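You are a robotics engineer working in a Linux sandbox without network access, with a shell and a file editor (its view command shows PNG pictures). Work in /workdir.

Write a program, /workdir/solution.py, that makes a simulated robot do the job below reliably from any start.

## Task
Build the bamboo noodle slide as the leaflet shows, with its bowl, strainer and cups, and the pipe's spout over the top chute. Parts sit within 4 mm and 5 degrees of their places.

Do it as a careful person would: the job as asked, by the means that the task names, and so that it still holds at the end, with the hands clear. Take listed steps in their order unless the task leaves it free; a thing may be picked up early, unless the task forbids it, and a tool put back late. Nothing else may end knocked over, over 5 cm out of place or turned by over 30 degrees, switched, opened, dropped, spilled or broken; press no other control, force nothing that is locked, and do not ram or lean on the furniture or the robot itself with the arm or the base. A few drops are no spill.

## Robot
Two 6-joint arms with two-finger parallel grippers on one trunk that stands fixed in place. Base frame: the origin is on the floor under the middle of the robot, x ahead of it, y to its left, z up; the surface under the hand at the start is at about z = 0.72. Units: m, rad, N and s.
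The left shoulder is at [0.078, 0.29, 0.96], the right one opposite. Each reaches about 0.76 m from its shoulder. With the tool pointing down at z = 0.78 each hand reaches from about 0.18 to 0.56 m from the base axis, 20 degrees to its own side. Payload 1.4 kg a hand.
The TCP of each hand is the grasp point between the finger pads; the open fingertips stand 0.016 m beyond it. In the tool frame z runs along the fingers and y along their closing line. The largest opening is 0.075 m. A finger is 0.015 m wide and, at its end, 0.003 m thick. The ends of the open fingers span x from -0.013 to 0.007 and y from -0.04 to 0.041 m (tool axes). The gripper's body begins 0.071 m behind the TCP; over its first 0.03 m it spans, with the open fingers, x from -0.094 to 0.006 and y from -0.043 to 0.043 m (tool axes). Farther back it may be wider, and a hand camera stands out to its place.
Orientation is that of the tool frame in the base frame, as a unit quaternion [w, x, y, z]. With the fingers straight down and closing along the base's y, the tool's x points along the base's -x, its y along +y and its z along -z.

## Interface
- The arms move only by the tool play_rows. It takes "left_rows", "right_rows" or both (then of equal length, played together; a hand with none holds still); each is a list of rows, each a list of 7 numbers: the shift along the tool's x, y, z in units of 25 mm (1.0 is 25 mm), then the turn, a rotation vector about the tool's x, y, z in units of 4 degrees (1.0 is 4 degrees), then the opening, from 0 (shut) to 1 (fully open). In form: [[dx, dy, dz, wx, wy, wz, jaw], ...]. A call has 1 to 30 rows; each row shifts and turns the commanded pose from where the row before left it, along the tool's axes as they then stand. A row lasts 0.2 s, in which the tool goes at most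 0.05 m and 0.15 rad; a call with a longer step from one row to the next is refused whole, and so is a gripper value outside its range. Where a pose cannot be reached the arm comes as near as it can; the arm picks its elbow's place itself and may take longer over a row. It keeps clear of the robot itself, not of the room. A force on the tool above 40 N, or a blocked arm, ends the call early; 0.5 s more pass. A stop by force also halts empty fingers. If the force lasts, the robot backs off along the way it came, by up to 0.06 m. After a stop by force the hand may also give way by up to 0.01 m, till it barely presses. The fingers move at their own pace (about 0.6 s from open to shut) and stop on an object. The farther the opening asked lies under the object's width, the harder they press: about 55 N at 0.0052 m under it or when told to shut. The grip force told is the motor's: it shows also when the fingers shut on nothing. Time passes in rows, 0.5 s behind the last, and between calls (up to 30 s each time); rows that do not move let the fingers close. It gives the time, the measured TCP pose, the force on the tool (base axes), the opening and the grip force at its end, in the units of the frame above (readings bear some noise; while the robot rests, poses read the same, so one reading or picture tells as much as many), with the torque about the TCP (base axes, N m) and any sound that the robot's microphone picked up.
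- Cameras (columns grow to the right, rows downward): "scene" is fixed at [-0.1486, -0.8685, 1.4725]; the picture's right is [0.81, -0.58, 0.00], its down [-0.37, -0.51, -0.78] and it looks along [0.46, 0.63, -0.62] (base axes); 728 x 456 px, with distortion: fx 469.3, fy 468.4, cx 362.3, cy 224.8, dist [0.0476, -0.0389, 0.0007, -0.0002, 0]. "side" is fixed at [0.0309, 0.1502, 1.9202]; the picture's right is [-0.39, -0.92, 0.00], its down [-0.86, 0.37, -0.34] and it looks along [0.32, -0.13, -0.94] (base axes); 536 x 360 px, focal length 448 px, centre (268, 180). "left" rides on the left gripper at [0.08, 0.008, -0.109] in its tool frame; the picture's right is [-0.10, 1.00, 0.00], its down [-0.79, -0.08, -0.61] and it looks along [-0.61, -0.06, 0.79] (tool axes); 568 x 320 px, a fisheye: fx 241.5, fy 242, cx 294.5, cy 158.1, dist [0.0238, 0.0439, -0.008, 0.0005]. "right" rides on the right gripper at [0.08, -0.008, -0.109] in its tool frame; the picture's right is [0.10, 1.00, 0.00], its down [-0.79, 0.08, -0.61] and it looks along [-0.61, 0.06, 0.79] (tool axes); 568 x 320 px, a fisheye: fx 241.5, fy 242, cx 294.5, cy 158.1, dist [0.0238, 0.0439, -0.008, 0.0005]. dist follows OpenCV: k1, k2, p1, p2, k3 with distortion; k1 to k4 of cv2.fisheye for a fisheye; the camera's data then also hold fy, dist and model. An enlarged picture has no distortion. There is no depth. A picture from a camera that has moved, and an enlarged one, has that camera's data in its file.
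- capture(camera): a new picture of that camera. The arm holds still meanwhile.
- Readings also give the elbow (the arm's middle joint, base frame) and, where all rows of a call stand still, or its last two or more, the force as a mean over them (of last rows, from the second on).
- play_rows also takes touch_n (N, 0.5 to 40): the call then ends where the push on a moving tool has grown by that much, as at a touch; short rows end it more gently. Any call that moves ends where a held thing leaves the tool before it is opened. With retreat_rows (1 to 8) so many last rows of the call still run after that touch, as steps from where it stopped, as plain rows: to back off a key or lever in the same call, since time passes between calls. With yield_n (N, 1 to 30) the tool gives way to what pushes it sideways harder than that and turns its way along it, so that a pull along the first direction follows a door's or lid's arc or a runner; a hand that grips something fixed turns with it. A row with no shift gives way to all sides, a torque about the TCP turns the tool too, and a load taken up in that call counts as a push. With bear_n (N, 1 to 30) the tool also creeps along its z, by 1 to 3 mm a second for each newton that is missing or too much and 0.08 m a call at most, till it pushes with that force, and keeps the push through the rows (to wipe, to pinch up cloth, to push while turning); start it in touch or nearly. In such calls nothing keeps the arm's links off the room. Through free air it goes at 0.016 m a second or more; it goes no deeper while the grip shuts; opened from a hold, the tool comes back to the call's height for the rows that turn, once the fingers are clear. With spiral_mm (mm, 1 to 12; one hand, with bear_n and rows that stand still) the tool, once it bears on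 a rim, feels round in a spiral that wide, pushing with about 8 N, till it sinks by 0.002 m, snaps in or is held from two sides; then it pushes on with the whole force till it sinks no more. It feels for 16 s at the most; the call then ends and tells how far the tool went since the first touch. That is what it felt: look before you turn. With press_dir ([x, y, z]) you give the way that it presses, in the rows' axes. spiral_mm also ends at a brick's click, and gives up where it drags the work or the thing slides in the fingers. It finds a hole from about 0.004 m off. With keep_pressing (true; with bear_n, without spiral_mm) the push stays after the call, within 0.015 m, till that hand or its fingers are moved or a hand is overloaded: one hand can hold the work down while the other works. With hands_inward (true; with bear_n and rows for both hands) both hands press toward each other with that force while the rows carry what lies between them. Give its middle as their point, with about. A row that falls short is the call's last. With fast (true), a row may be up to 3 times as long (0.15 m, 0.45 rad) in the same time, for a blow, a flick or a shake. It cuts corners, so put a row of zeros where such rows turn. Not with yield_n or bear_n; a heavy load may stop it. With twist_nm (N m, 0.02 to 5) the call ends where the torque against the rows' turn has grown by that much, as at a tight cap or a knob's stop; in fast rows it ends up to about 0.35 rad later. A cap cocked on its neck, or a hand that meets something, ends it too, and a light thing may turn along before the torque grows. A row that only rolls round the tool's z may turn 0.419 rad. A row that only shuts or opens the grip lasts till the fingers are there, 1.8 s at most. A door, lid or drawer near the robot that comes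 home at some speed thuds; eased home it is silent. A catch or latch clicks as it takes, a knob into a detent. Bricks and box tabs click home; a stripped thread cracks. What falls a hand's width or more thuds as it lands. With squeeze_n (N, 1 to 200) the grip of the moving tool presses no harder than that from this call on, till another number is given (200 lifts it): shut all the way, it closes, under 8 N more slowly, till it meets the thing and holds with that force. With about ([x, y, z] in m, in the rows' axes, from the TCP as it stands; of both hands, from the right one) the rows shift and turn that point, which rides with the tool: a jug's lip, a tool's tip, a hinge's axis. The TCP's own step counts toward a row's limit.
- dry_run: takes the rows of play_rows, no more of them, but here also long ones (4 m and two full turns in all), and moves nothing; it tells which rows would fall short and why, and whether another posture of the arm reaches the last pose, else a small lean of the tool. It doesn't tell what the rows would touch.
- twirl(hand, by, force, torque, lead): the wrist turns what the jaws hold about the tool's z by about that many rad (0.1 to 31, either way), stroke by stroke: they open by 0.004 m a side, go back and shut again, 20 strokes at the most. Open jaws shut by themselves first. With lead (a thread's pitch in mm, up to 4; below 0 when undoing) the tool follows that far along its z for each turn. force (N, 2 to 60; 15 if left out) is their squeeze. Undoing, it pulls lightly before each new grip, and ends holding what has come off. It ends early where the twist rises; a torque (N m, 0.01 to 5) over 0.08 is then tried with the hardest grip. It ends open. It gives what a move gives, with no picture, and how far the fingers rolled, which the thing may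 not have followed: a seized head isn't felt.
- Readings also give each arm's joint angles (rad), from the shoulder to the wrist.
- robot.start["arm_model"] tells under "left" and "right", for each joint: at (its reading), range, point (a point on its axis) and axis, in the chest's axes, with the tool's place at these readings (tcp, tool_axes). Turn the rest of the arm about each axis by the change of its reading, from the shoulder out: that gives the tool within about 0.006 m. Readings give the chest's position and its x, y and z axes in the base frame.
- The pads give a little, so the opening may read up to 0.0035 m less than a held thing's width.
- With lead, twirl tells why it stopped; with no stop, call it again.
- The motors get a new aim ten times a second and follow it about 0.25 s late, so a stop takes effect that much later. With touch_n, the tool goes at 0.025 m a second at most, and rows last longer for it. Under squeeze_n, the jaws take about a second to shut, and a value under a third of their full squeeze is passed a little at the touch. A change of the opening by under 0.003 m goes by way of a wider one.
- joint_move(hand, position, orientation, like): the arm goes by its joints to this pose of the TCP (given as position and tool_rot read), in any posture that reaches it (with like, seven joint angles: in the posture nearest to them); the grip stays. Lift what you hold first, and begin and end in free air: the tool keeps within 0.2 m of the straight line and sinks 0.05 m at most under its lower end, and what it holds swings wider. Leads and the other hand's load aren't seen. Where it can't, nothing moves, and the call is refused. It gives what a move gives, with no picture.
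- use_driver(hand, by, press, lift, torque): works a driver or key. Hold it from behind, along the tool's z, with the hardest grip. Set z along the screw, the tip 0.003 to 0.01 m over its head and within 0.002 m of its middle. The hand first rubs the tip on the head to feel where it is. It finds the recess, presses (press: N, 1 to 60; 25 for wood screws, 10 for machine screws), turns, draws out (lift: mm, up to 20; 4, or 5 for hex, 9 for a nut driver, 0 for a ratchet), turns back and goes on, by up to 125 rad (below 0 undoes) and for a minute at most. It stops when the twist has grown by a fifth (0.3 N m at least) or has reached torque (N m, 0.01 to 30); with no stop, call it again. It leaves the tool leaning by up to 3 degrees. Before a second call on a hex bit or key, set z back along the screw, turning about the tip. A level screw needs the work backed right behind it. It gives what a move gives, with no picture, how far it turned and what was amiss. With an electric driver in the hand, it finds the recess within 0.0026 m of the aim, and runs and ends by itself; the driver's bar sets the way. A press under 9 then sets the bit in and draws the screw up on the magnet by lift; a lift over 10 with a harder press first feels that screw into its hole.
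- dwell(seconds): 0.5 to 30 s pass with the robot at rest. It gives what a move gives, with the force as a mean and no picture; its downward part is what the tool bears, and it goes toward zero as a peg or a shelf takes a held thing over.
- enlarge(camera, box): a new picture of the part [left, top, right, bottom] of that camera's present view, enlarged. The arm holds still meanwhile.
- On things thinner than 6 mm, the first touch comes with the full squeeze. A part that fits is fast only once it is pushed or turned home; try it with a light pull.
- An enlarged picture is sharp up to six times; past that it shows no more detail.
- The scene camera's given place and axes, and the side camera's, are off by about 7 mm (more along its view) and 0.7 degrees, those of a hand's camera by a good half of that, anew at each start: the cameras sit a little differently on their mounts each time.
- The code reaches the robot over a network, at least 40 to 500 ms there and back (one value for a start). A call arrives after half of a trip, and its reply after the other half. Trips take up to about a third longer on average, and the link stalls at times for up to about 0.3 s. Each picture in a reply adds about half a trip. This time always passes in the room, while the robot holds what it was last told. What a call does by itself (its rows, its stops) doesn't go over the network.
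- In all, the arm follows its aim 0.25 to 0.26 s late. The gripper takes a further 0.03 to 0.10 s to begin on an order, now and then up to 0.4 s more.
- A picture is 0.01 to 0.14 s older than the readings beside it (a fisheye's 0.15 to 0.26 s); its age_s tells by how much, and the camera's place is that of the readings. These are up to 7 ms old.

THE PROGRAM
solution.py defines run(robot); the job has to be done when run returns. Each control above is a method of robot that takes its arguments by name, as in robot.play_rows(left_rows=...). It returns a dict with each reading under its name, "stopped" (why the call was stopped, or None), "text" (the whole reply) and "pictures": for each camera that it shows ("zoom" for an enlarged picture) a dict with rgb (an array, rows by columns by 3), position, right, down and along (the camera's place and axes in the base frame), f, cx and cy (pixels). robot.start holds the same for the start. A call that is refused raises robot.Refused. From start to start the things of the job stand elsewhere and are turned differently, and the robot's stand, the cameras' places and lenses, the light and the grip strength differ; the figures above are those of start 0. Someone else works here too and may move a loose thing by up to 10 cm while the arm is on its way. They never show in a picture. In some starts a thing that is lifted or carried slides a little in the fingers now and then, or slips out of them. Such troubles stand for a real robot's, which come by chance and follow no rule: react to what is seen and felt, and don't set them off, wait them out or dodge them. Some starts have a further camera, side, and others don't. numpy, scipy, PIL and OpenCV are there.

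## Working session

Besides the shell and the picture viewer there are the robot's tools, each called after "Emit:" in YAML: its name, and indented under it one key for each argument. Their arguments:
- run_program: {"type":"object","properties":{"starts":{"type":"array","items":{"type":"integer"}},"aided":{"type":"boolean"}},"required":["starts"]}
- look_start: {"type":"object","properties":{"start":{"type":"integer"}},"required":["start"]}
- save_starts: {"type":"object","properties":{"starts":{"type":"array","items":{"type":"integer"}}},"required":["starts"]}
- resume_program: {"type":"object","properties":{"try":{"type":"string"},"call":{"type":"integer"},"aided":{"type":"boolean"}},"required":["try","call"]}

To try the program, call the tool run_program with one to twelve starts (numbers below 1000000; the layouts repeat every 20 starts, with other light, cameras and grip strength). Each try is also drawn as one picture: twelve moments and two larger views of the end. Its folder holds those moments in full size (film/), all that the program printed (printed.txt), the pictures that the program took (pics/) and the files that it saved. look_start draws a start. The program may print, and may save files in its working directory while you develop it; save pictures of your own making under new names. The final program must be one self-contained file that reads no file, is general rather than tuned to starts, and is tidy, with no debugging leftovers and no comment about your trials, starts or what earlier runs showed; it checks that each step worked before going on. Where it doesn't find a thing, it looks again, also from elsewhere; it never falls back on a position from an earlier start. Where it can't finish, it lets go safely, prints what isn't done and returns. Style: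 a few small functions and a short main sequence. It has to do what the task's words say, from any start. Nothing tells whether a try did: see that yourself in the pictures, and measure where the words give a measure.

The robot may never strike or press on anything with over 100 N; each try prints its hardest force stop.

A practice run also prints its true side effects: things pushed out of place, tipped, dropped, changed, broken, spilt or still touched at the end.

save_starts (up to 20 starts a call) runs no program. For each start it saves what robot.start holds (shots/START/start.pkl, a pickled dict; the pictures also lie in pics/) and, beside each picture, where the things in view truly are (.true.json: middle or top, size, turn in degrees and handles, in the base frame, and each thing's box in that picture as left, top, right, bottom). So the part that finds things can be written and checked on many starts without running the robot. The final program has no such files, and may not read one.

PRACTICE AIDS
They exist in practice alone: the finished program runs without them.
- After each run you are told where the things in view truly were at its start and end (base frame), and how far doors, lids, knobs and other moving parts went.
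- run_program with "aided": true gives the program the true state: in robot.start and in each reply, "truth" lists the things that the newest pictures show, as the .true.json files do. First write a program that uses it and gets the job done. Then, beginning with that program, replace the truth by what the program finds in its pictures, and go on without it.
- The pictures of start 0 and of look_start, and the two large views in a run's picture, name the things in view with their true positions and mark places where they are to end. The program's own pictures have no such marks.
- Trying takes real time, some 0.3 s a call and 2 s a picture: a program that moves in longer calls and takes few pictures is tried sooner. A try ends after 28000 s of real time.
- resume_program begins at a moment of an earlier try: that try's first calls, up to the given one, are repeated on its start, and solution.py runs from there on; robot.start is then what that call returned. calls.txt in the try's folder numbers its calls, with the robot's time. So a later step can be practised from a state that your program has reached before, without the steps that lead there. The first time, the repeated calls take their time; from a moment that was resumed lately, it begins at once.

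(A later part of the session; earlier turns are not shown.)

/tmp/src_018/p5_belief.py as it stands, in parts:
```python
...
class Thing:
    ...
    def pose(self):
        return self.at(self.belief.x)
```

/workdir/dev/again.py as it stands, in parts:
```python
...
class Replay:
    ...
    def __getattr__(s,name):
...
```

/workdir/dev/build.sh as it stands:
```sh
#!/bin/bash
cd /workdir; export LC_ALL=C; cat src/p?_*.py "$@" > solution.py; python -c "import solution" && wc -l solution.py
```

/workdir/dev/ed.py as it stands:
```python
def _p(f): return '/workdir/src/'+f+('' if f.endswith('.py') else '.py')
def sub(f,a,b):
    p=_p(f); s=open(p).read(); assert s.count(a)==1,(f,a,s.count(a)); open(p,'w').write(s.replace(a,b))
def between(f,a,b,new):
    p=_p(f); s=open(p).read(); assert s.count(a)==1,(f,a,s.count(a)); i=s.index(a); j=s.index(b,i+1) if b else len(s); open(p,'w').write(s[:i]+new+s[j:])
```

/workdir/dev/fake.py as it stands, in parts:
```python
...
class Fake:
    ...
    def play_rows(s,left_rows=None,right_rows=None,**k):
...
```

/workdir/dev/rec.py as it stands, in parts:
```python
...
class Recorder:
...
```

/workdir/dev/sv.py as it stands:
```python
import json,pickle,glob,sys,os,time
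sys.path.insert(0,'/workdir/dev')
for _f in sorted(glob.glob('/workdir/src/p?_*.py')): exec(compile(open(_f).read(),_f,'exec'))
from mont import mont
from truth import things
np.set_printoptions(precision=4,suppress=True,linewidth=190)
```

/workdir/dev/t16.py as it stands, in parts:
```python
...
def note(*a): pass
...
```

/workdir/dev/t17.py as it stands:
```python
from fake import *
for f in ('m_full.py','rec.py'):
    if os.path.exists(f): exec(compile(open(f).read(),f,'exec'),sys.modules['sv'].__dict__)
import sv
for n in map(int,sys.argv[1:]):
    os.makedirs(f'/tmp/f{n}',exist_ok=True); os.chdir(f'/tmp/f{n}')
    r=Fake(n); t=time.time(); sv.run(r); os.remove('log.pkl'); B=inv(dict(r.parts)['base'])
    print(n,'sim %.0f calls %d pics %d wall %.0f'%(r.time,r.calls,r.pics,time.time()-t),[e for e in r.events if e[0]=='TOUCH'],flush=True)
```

```bash
sleep 60; cat /tmp/t16.out; ps aux | grep t16 | head -3; cat /workdir/dev/fake.py | head -80
```

```text
0 103s cup:l1.5(11s) cup:r2.5(13s) bow:r1.4 str:r5.0(8s) red:l2.0 red:r1.9 chu:r1.9(20s) yel:r1.5 yel:r2.3(11s) chu:l2.1(6s) blu:r2.0 blu:r1.9 wal:l2.5(6s) pip:r5.6>(9s) pip:l1.7
agent    12581  0.0  0.0   4320  2676 ?        S    02:07   0:00 grep t16
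"""kinematic stand-in for the robot, for offline logic tests"""
from t9 import *
class Fake:
    class Refused(Exception): pass
    def __init__(s,n,seed=0):
        s.rng=g=np.random.default_rng(n+seed); s.start=st=Dummy(n).start; s.time=0; s.calls=0; s.pics=0; s.events=[]
        s.parts=[[k,T] for k,T in true_poses(things(n))]; B=[T for k,T in s.parts if k=='base'][0]
        s.parts.append(['leaflet',shift(B[0,3]+.17+g.uniform(0,.04),B[1,3]+g.uniform(-.05,.1),TABLE)@turn(2,-np.pi/2)])
        s.A={}
        for h in SIDE:
            T=np.eye(4); T[:3,3]=st[h+'_position']; T[:3,:3]=Rotation.from_quat(np.roll(st[h+'_tool_rot'],-1)).as_matrix(); q=inverse(h,T); S=shift(.06,.3*SIDE[h],.96)
            s.A[h]=dict(cmd=T,q=q,c=q.copy(),off=g.normal(0,1,6)*[.008,.015,.015,.035,.025,.025],base=S@frame(g.normal(0,1,6)*spread_of(7,4,.4,.4))@inv(S),nominal=inv(T)@camera_frame(st['pictures'][h]),mount=inv(T)@camera_frame(st['pictures'][h])@frame(g.normal(0,1,6)*spread_of(2,2,.3,.3)),
                dead=g.uniform(.9,1.1,(2,6)),link=q.copy(),gap=.075,held=None,play=np.zeros(6))
        s.fixed={c:camera_frame(p)@frame(g.normal(0,1,6)*spread_of(5,5,.4,.4)) for c,p in st['pictures'].items() if c not in SIDE}
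        s.start=dict(st,pictures={c:s.capture(c)['pictures'][c] for c in st['pictures']})
    def frames(s,h):
        a=s.A[h]; return a['base']@np.array(links(h,a['link']+a['off']+a['play']))
    def reply(s):
        r=dict(stopped=None,time=s.time,text='')
        for h,a in s.A.items():
            T=forward(h,a['q']); r.update({h+'_position':T[:3,3].round(4),h+'_tool_rot':np.roll(Rotation.from_matrix(T[:3,:3]).as_quat(),1).round(3),h+'_joint angles':np.insert(a['q'],2,0).round(3),h+'_finger_gap':a['gap'],h+'_contact_force':[0,0,0],h+'_grip_force':0})
        return r
    def jaws(s,h,gap):
        a=s.A[h]; T=s.frames(h)[5]
        if a['held'] is not None:
            if gap<=a['gap']: return
            p=a['held'][0]; a['held']=None; s.events.append(('release',p[0],h,p[1][:3,3].round(4),round(float(np.degrees(np.arccos(min(p[1][2,2],1)))),1)))
            if p[0]=='strainer':
                for k,T in s.parts:
                    if k=='bowl' and norm((T-p[1])[:2,3])<.01: p[1]=T@shift(z=STRAINER_SEAT)
            if p[1][2,2]>.99: p[1]=shift(*p[1][:3,3])@turn(2,yaw_of(p[1]))
        elif gap<a['gap']:
            for p in s.parts:
                P=apply(inv(T)@p[1],MESHES[p[0]].cloud(.002)); P=P[(abs(P[:,1])<a['gap']/2+.001)&(P[:,2]<.016)&(P[:,2]>-.012)&(P[:,0]<.006)&(P[:,0]>-.015)]
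                if len(P) and np.ptp(P[:,1])>gap:
                    a['gap']=float(np.ptp(P[:,1])); mid=(P[:,1].max()+P[:,1].min())/2
                    a['held']=(p,shift(0,-mid,0)@inv(T)@p[1]); s.events.append(('grasp',p[0],h,round(mid*1e3,1),round(a['gap']*1e3,1))); return
        a['gap']=gap
    def play_rows(s,left_rows=None,right_rows=None,**k):
        h,rows=('left',left_rows) if left_rows is not None else ('right',right_rows); a=s.A[h]; s.calls+=1; s.time+=.7+.2*len(rows); assert len(rows)<=30; worst=(9,)
        for r in np.array(rows):
            d=r[:6]*ROW_UNITS; assert norm(d[:3])<=.05 and norm(d[3:])<=.15
            a['cmd']=a['cmd']@frame(d); a['c']=inverse(h,a['cmd']); assert (a['c']>JOINT_LOW).all() and (a['c']<JOINT_HIGH).all(),a['c']
            own=weight_torques(h,a["q"],MASSES); load=0 if a['held'] is None else weight_torques(h,a['q'],[(5,apply(a['held'][1],MESHES[a['held'][0][0]].centre).mean(0),PAYLOADS[a['held'][0][0]])]); c=a['c']+SOFTNESS*(.032*own+load)
            dd=a["dead"]*s.rng.uniform(.9,1.1,6)*(FRICTION[0]+FRICTION[1]*abs(own)); q=np.where((c-a['q']>dd[0]+.002)|(a['q']-c>dd[1]+.002),np.clip(a['q'],c-dd[0],c+dd[1]),a['q']); a['link']=np.clip(a['link'],q-BACKLASH,q+BACKLASH); m=np.exp(-abs(q-a['q']).max()/.2); a['play']=m*a['play']+np.sqrt(1-m*m)*s.rng.normal(0,.6,6)*PLAY; a['q']=q
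            s.jaws(h,r[6]*.075); F=s.frames(h)
            if a['held'] is not None: a['held'][0][1]=F[5]@a['held'][1]
            G=[*LIMB_BALLS,(5,hand_balls(round(a['gap']*1e3)))]; C=np.concatenate([apply(F[l],b[:,:3]) for l,b in G]); R=np.concatenate([b[:,3] for l,b in G])
            for p in s.parts:
                if a['held'] is None or p is not a['held'][0]:
                    near=C[norm(C-p[1][:3,3],axis=1)<.4]
                    if len(near): worst=min(worst,((TREES[p[0]].query(apply(inv(p[1]),C),distance_upper_bound=.05)[0]-R).min(),p[0]))
            worst=min(worst,((C[:,2]-R).min()-TABLE,'table'))
        if worst[0]<0.0005: s.events.append(('TOUCH',h,worst[1],round(worst[0]*1e3,1)))
        return s.reply()
    def joint_move(s,hand,position,orientation,like):
        T=shift(*position); T[:3,:3]=Rotation.from_quat(np.roll(orientation,-1)).as_matrix(); s.A[hand]['cmd']=T; return s.reply()
    def render(s,c,p):
        s.pics+=1; s.time+=.2; pose=s.fixed[c] if c in s.fixed else s.frames(c)[5]@s.A[c]['mount']; bl=[]
        for h in SIDE: F=s.frames(h); bl+=[Solid(hand_mesh(round(s.A[h]['gap']*2000)/2),F[5])]+[Solid(m,F[l]) for l,m in LIMB_MESHES]
        big=dict(p,rgb=np.zeros((p['rgb'].shape[0]*2,p['rgb'].shape[1]*2,3),'u1'),f=p['f']*2,fy=p.get('fy',p['f'])*2,cx=p['cx']*2+.5,cy=p['cy']*2+.5)
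        sk=Sketch(View(big,pose,bl),[Solid(MESHES[k],T) for k,T in s.parts]); im=cv2.resize(sk.colour.astype('f4')[sk.faces],None,fx=.5,fy=.5,interpolation=cv2.INTER_AREA)
        if c in SIDE: C=forward(c,s.A[c]['q'])@s.A[c]['nominal']; p=dict(p,position=C[:3,3],right=C[:3,0],down=C[:3,1],along=C[:3,2])
        return dict(p,rgb=np.clip(im*[.8,.9,1]+s.rng.normal(0,2,im.shape),0,255).astype('u1'))
    def capture(s,camera): return dict(pictures={camera:s.render(camera,s.start['pictures'][camera])})
    def enlarge(s,camera,box):
        p=s.start['pictures'][camera]; b=np.array(box).reshape(2,2); u=(b-[p['cx'],p['cy']])/p['f']; size=np.array(p['rgb'].shape[1::-1])
        if camera in SIDE:
            size=np.array([568,568]); m=u.mean(0); r=norm(m); k=np.tan(min(r,1.1))/max(r,1e-6); u=m*k+(u-m)*k*k
        f=(size/np.ptp(u,axis=0)).min(); c=size/2-u.mean(0)*f
        return dict(pictures=dict(zoom=s.render(camera,dict({k:p[k] for k in('position','right','down','along')},rgb=np.zeros((size[1],size[0],3)),f=f,cx=c[0],cy=c[1]))))
TREES={k:cKDTree(m.cloud(.002)) for k,m in MESHES.items()}
```

```bash
cd /workdir; cat runs/018_start203/t0.txt; echo; ls runs/018_start203 | head -20; grep -h -B3 -A6 "SETBACK" runs/018_start203/notes.txt | grep -v " see " | cut -c1-200; cat dev/sum.sh; cat /tmp/t16.out
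```

```text
/workdir/runs/018_start203
calls.txt
film
film.png
log.pkl
notes.txt
pics
printed.txt
solution.py
t0.txt
54 154s move cup left 1.53 cup [0.2 0.4 43.1 | 136.1 78.5 -42.6] True
57 165s SETBACK the cup is not where it was
--
305 649s at grasp [-1.2 0.3 -1.4 | -0.1 -0.2 -0.2]
306 651s gap 0.045
308 655s SETBACK the left arm was stopped: stopped in row 11 (left hand): the held thing left the tool; the commanded pose is now the measured one
#!/bin/bash
for d in /workdir/runs/$1_*; do echo "== $d $(stat -c %y $d/t0.txt | cut -c12-19) $(stat -c %y $d/notes.txt | cut -c12-19)"; grep -E "move|SETBACK|Trace|Error|stirred" $d/notes.txt | awk '{if($3=="move") printf "%s:%s%s%s(%.1f) ", $1,substr($4,1,3),toupper(substr($5,1,1)),($NF=="True"?"":">"),$6; else if($3=="stirred") printf "~%s ", $7; else print "\n   " $0}'; echo; done
0 103s cup:l1.5(11s) cup:r2.5(13s) bow:r1.4 str:r5.0(8s) red:l2.0 red:r1.9 chu:r1.9(20s) yel:r1.5 yel:r2.3(11s) chu:l2.1(6s) blu:r2.0 blu:r1.9 wal:l2.5(6s) pip:r5.6>(9s) pip:l1.7
```

```bash
cd /workdir/dev; cat > drop.py <<'E'


import os
PLANS = {300: 'cup pipe', 305: 'bowl blue', 306: 'strainer yellow', 310: 'red chute chute', 312: 'cup chute', 315: 'strainer pipe', 318: 'bowl red',
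         319: 'yellow blue', 304: 'cup strainer', 314: 'pipe chute', 316: 'blue strainer', 308: 'yellow cup'}
DROPS, ARMED, DICE = [], [], np.random.default_rng(1)
_carry = carry
def carry(bench, arm, goals):
    if arm.held.kind in DROPS:
        DROPS.remove(arm.held.kind); ARMED.append(arm)
    return _carry(bench, arm, goals)
def _play(self, **k):
    if not ARMED: return Recorder.__getattr__(self, 'play_rows')(**k)
    arm = ARMED.pop(); key = arm.hand + '_rows'; n = int(DICE.integers(1, 5)); rows = np.array(k[key])[:n + 3]
    rows[min(n, len(rows) - 1):, 6] = min((arm.gap + 0.012) / 0.075, 1); rows[n:, :6] *= 0.5
    self.robot.play_rows(**{key: rows.tolist()})
    r = dict(self.robot.play_rows(**{key: [[0] * 7] * 3})); r['stopped'] = 'forced drop'
    self.log.append(('play_rows', k, r)); note('DROP', arm.held, n, arm.held.pose[:3, 3]); return r
Recorder.play_rows = _play
_run = run
def run(robot):
    global DICE
    n = int(os.getcwd().split('start')[-1]) if 'start' in os.getcwd() else 0
    DROPS[:] = PLANS.get(n, '').split(); ARMED.clear(); DICE = np.random.default_rng(n)
    _run(robot)
E
export OMP_NUM_THREADS=1; timeout 560 python t17.py 11; grep -v " see " /tmp/f11/notes.txt | grep -E "move|SETB|Trace|Error|final"; cat /tmp/t16.out
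```

```text
The slide is built.
11 sim 651 calls 196 pics 303 wall 214 []
29 64s move cup left 1.43 cup [-0.5 2.7 44.2 | -113.4 -136.3 -3.4] True
55 93s move cup left 1.48 cup [0.7 0.8 43.2 | 148.8 72.5 -33.7] True
81 122s move bowl right 1.43 bowl [33.3 -31.4 38.0 | -159.1 -65.8 3.0] True
115 174s move strainer right 2.94 strainer [32.3 -32.1 40.5 | 68.2 -164.6 -5.6] True
142 204s move red right 1.99 red [0.2 0.9 40.9 | 103.5 -122.9 21.5] True
169 241s move red right 4.08 red [-5.2 4.8 39.8 | 49.1 125.7 -21.2] True
197 276s move chute left 1.99 chute [-52.6 0.3 44.0 | 1.3 143.0 3.0] True
227 316s move yellow right 2.2 yellow [-3.3 3.0 82.6 | 46.1 119.6 -23.3] True
257 357s move yellow right 4.28 yellow [-6.7 6.7 93.5 | 47.8 115.4 -26.0] True
285 391s move chute left 2.55 chute [12.6 -0.7 36.7 | 160.8 -2.5 -69.1] True
318 429s move blue right 3.4 blue [-6.3 6.5 144.8 | 51.1 120.5 -24.4] True
351 468s move blue right 3.28 blue [-2.4 3.5 140.6 | 66.3 125.8 -24.5] True
383 509s move chute left 3.18 wall [-37.6 -18.6 42.6 | 15.5 143.3 41.1] True
412 546s move pipe right 5.89 pipe [-0.2 -0.4 128.5 | 78.4 -132.5 20.1] False
461 591s move pipe left 2.11 pipe [-2.5 -2.9 128.9 | -44.5 97.1 34.5] True
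524 649s final cup False [1.7 0.1 -1.7 | -0.0 0.2 -0.0]
524 649s final cup False [-1.5 0.2 -3.0 | 0.1 0.2 0.0]
524 649s final strainer False [-1.0 1.3 -2.0 | -0.0 0.2 0.0]
524 649s final chute False [-0.1 1.4 0.2 | 0.0 0.1 -0.0]
524 649s final chute False [-0.6 -1.0 1.1 | -0.1 -0.1 -0.0]
524 649s final chute False [-0.3 1.0 -1.9 | 0.1 0.0 0.2]
524 649s final pipe False [1.1 -0.4 -3.9 | 0.1 0.0 0.2]
0 103s cup:l1.5(11s) cup:r2.5(13s) bow:r1.4 str:r5.0(8s) red:l2.0 red:r1.9 chu:r1.9(20s) yel:r1.5 yel:r2.3(11s) chu:l2.1(6s) blu:r2.0 blu:r1.9 wal:l2.5(6s) pip:r5.6>(9s) pip:l1.7
3 114s cup:l1.5 cup:l1.5 bow:r1.4 str:r4.7 red:r2.2(7s) red:r2.0 chu:l2.1(14s) yel:r2.3(12s) yel:r2.7(5s) chu:l6.5>(22s) chu:r2.6(8s) blu:r3.7(9s) blu:r4.0 chu:l6.7>(11s) wal:r2.9 pip:r5.9>(6s) pip:l2.1
4 135s cup:l1.4 cup:l1.5 bow:r1.4 str:r4.6(6s) red:r2.4(29s) red:r4.0(25s) chu:l1.7(10s) yel:r2.2(12s) yel:r2.7 chu:l2.3(7s) blu:r5.8>(16s) blu:l1.9(6s) blu:r4.7 wal:l2.9 pip:r7.0>(5s) pip:l2.4
```

```bash
cd /workdir; dev/build.sh dev/rec.py dev/drop.py; rm -rf __pycache__; rm -rf /tmp/src_019; cp -r src /tmp/src_019; sleep 200; cat /tmp/t16.out
```

```text
1965 solution.py
0 103s cup:l1.5(11s) cup:r2.5(13s) bow:r1.4 str:r5.0(8s) red:l2.0 red:r1.9 chu:r1.9(20s) yel:r1.5 yel:r2.3(11s) chu:l2.1(6s) blu:r2.0 blu:r1.9 wal:l2.5(6s) pip:r5.6>(9s) pip:l1.7
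3 114s cup:l1.5 cup:l1.5 bow:r1.4 str:r4.7 red:r2.2(7s) red:r2.0 chu:l2.1(14s) yel:r2.3(12s) yel:r2.7(5s) chu:l6.5>(22s) chu:r2.6(8s) blu:r3.7(9s) blu:r4.0 chu:l6.7>(11s) wal:r2.9 pip:r5.9>(6s) pip:l2.1
4 135s cup:l1.4 cup:l1.5 bow:r1.4 str:r4.6(6s) red:r2.4(29s) red:r4.0(25s) chu:l1.7(10s) yel:r2.2(12s) yel:r2.7 chu:l2.3(7s) blu:r5.8>(16s) blu:l1.9(6s) blu:r4.7 wal:l2.9 pip:r7.0>(5s) pip:l2.4
```

```bash
sleep 240; cat /tmp/t16.out | tail -n +4; ps aux | grep t16 | head -1
```

```text
8 253s cup:l1.4 cup:l1.5 bow:r1.4 str:r4.7(6s) red:r2.0(12s) blu:r2.2>(77s) blu:r1.8>(85s) red:r4.1(7s) chu:r1.9(13s) yel:r2.1(9s) yel:r2.3(8s) chu:l3.1(7s) blu:r2.3(11s) blu:r4.9 wal:l3.0 pip:r5.3
14 221s cup:l1.4(5s) cup:l1.5 bow:r1.4 str:r4.6(7s) red:r2.0(32s) red:r14.9_(87s) red:r4.6(24s) chu:l1.8(11s) yel:r2.1 yel:r2.9 wal:l2.7(12s) blu:r2.6(7s) blu:r3.3 chu:r6.2(11s) pip:r6.2>(7s) pip:l2.1
```

```bash
cd /workdir; dev/sum.sh 018 | cut -c1-420
```

```text
== /workdir/runs/018_start200 00:38:21 01:13:58
28:cupL(1.5) 55:cupR(2.1) 84:bowR(1.4) 112:strR(5.7) 140:redR(1.5) 166:redR(1.5) 193:chuL(1.7) 222:yelR(1.6) 252:yelR(1.8) 282:chuR(1.9) 312:bluR(1.6) 344:bluR(1.7) 373:chuL>(5.2) 399:chuR(1.7) ~6.2 435:pipR>(5.4) 476:pipL(1.9) 
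== /workdir/runs/018_start201 00:38:18 01:14:57
29:cupL(1.4) 53:cupL(1.6) 79:bowR(1.4) 109:strR(3.5) 136:redR(1.7) ~10.7 164:redR(5.7) ~11.0 195:chuL(1.7) 226:yelR(1.7) ~10.0 258:yelR(1.9) 288:chuL(2.1) 325:bluR(2.2) 363:bluR(1.9) 393:chuL(2.8) 439:pipR>(6.5) 481:pipL(2.1) ~4.7 
== /workdir/runs/018_start202 00:39:08 01:15:33
29:cupL(1.4) ~2.2 57:cupL(1.5) ~-0.6 86:bowR(1.4) 118:strR(3.0) 147:redR(1.6) 175:redR(1.9) ~12.3 ~12.8 ~11.6 ~12.1 
   221 424s SETBACK the red does not go into its seat
238:redR(2.8) 265:chuR(1.6) 294:yelR(1.6) 324:yelR(1.9) 353:chuL(2.4) 400:bluR(1.6) 428:bluR(2.0) 456:chuL(2.8) 487:pipR>(6.3) 535:pipL(1.9) ~7.3 
== /workdir/runs/018_start203 00:40:02 01:18:52
26:cupL(1.5) 54:cupL(1.5) 
   57 165s SETBACK the cup is not where it was
68:cupL(1.5) 95:bowR(1.4) 127:strR(3.7) 155:redR(1.6) ~10.6 186:redR(1.7) 211:chuL(2.2) 240:yelR(1.9) ~7.7 269:yelR(1.7) 298:chuL>(6.2) 
   308 655s SETBACK the left arm was stopped: stopped in row 11 (left hand): the held thing left the tool; the commanded pose is now the measured one
317:chuL>(6.4) 345:chuR(2.6) ~1.1 377:bluR(3.6) ~2.4 411:bluR(3.0) 439:chuL(5.0) 469:pipR>(5.9) 511:pipL(2.0) 
== /workdir/runs/018_start207 00:38:24 01:14:32
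29:cupL(1.5) 56:cupR(1.6) 83:bowR(1.4) 123:strR(4.8) 153:redL(1.7) ~9.7 181:redR(1.6) 209:chuL(2.1) 238:yelR(1.7) 267:yelR(2.0) 296:chuR(2.9) 331:bluR(4.0) 366:bluR(6.2) 395:chuL(3.5) 427:pipR>(5.7) 467:pipL(1.9) 
== /workdir/runs/018_start208 00:39:55 01:20:33
29:cupL(1.4) 58:cupL(1.5) 86:bowR(1.4) 114:strR(3.3) 143:redR(1.6) 170:bluR>(2.0) 195:bluR>(1.6) 221:redR(2.9) 246:chuR(1.9) 
   259 548s SETBACK the right arm was stopped: stopped in row 9 (right hand): the held thing left the tool; the commanded pose is now the measured one
268:chuL(1.9) 299:yelR(1.6) 328:yelR(1.7) 356:chuL(2.3) 393:bluL(2.1) 421:bluR(3.0) 450:chuL(3.2) 
   454 882s SETBACK the chute is not where it was
460:chuL>(6.6) 485:chuL(2.9) 520:pipR(5.2) 
== /workdir/runs/018_start209 00:39:59 01:21:44
29:cupL(1.4) 
   34 133s SETBACK the cup is not where it was
40:cupL(1.4) 
   45 150s SETBACK the cup is not where it was
51:cupL(1.4) 
   56 173s SETBACK the cup is not where it was
62:cupL(1.4) 87:cupL(1.5) 120:bowR(1.4) 152:strR(4.0) 183:redR(1.9) ~8.5 210:redR(1.6) ~8.3 237:chuL(1.6) 271:yelR(1.6) ~8.1 301:yelR(1.8) ~7.2 330:chuL(2.1) 366:bluR>(5.2) 397:bluL(1.6) 426:bluR(2.2) ~4.5 457:chuL(2.8) 487:pipR>(6.2) 534:pipL(2.1) ~4.9 
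== /workdir/runs/018_start211 00:39:11 01:17:33
29:cupL(1.5) 55:cupL(1.5) 82:bowR(1.4) 110:strR(3.3) 
   174 317s SETBACK the strainer does not go into its seat
191:strR(4.4) 219:redR(1.7) 247:redR(2.6) 274:chuL(1.8) ~1.8 305:yelR(2.0) ~13.1 333:yelR(2.4) ~12.8 362:chuL(2.6) ~1.0 399:bluR(2.1) 430:bluR(1.7) 459:chuL(3.6) 487:pipR>(5.5) 529:pipL(2.0) ~3.9 
== /workdir/runs/018_start213 00:38:23 01:11:50
29:cupL(1.4) 55:cupL(1.7) 82:bowR(1.4) 111:strR(3.5) 138:redR(1.6) 166:redR(1.9) 193:chuR(1.6) 222:yelR(1.5) 254:yelR(3.2) ~11.2 285:chuL(5.8) 316:bluR(1.8) 348:bluR(1.7) 380:chuL(3.0) 410:pipR>(5.5) 454:pipL(2.0) 
== /workdir/runs/018_start214 00:39:11 01:33:53
29:cupL(1.4) 56:cupL(1.5) 85:bowR(1.4) 115:strR(3.5) 144:redR(1.7) 174:redR>(12.8) 199:redR(3.8) ~12.0 229:chuL(1.9) 262:yelR(1.6) ~12.5 292:yelR(1.6) 320:chuL(2.8) 
   387 752s SETBACK the chute does not go into its seat
403:chuL(3.2) 437:bluR(2.5) ~7.9 476:bluR(2.0) 507:chuL(5.5) 537:pipR(5.9) 
   597 1042s SETBACK the chute on the red posts is out of place
601:chuR(2.4) 
   631 1101s SETBACK the chute does not sit right
648:chuR(4.0) 
   651 1131s SETBACK the chute is not where it was
659:chuL>(9.0) 
   663 1158s SETBACK the chute is not where it was

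   725 1314s SETBACK no hand can bring the chute on the red posts
739:chuR(3.6) 
   743 1374s SETBACK the chute is not where it was

   809 1523s SETBACK no hand can bring the chute on the red posts

== /workdir/runs/018_start216 00:39:57 01:16:39
28:cupL(1.4) 57:cupL(1.5) 85:bowR(1.4) 115:strR(4.2) 142:redR(2.0) ~11.7 172:redR(1.6) ~8.7 202:chuL(1.6) 235:yelR(1.7) ~10.1 268:yelR(2.0) ~8.7 298:chuL(2.7) 329:bluL(3.6) ~5.6 363:bluR(2.1) 393:chuL(2.8) 424:pipR>(8.8) 
   430 873s SETBACK the right arm does not reach there
434:pipR>(8.5) 480:pipL(2.1) 
== /workdir/runs/018_start217 00:39:05 01:17:41
30:cupL(1.5) 
   35 123s SETBACK the cup is not where it was
41:cupL(1.5) 69:cupR>(7.0) 
   75 227s SETBACK the cup is not where it was
81:cupL(1.4) 111:bowR(1.7) 145:strR(3.6) 172:redL(1.7) 201:redR(1.8) ~13.4 230:chuL(1.6) 259:yelR(1.6) 290:yelR(2.3) ~10.3 321:chuL(1.7) 354:bluL(2.9) 383:bluR(1.9) 412:chuL(2.5) 442:pipR>(5.8) 476:pipL(2.0) ~9.1 
```

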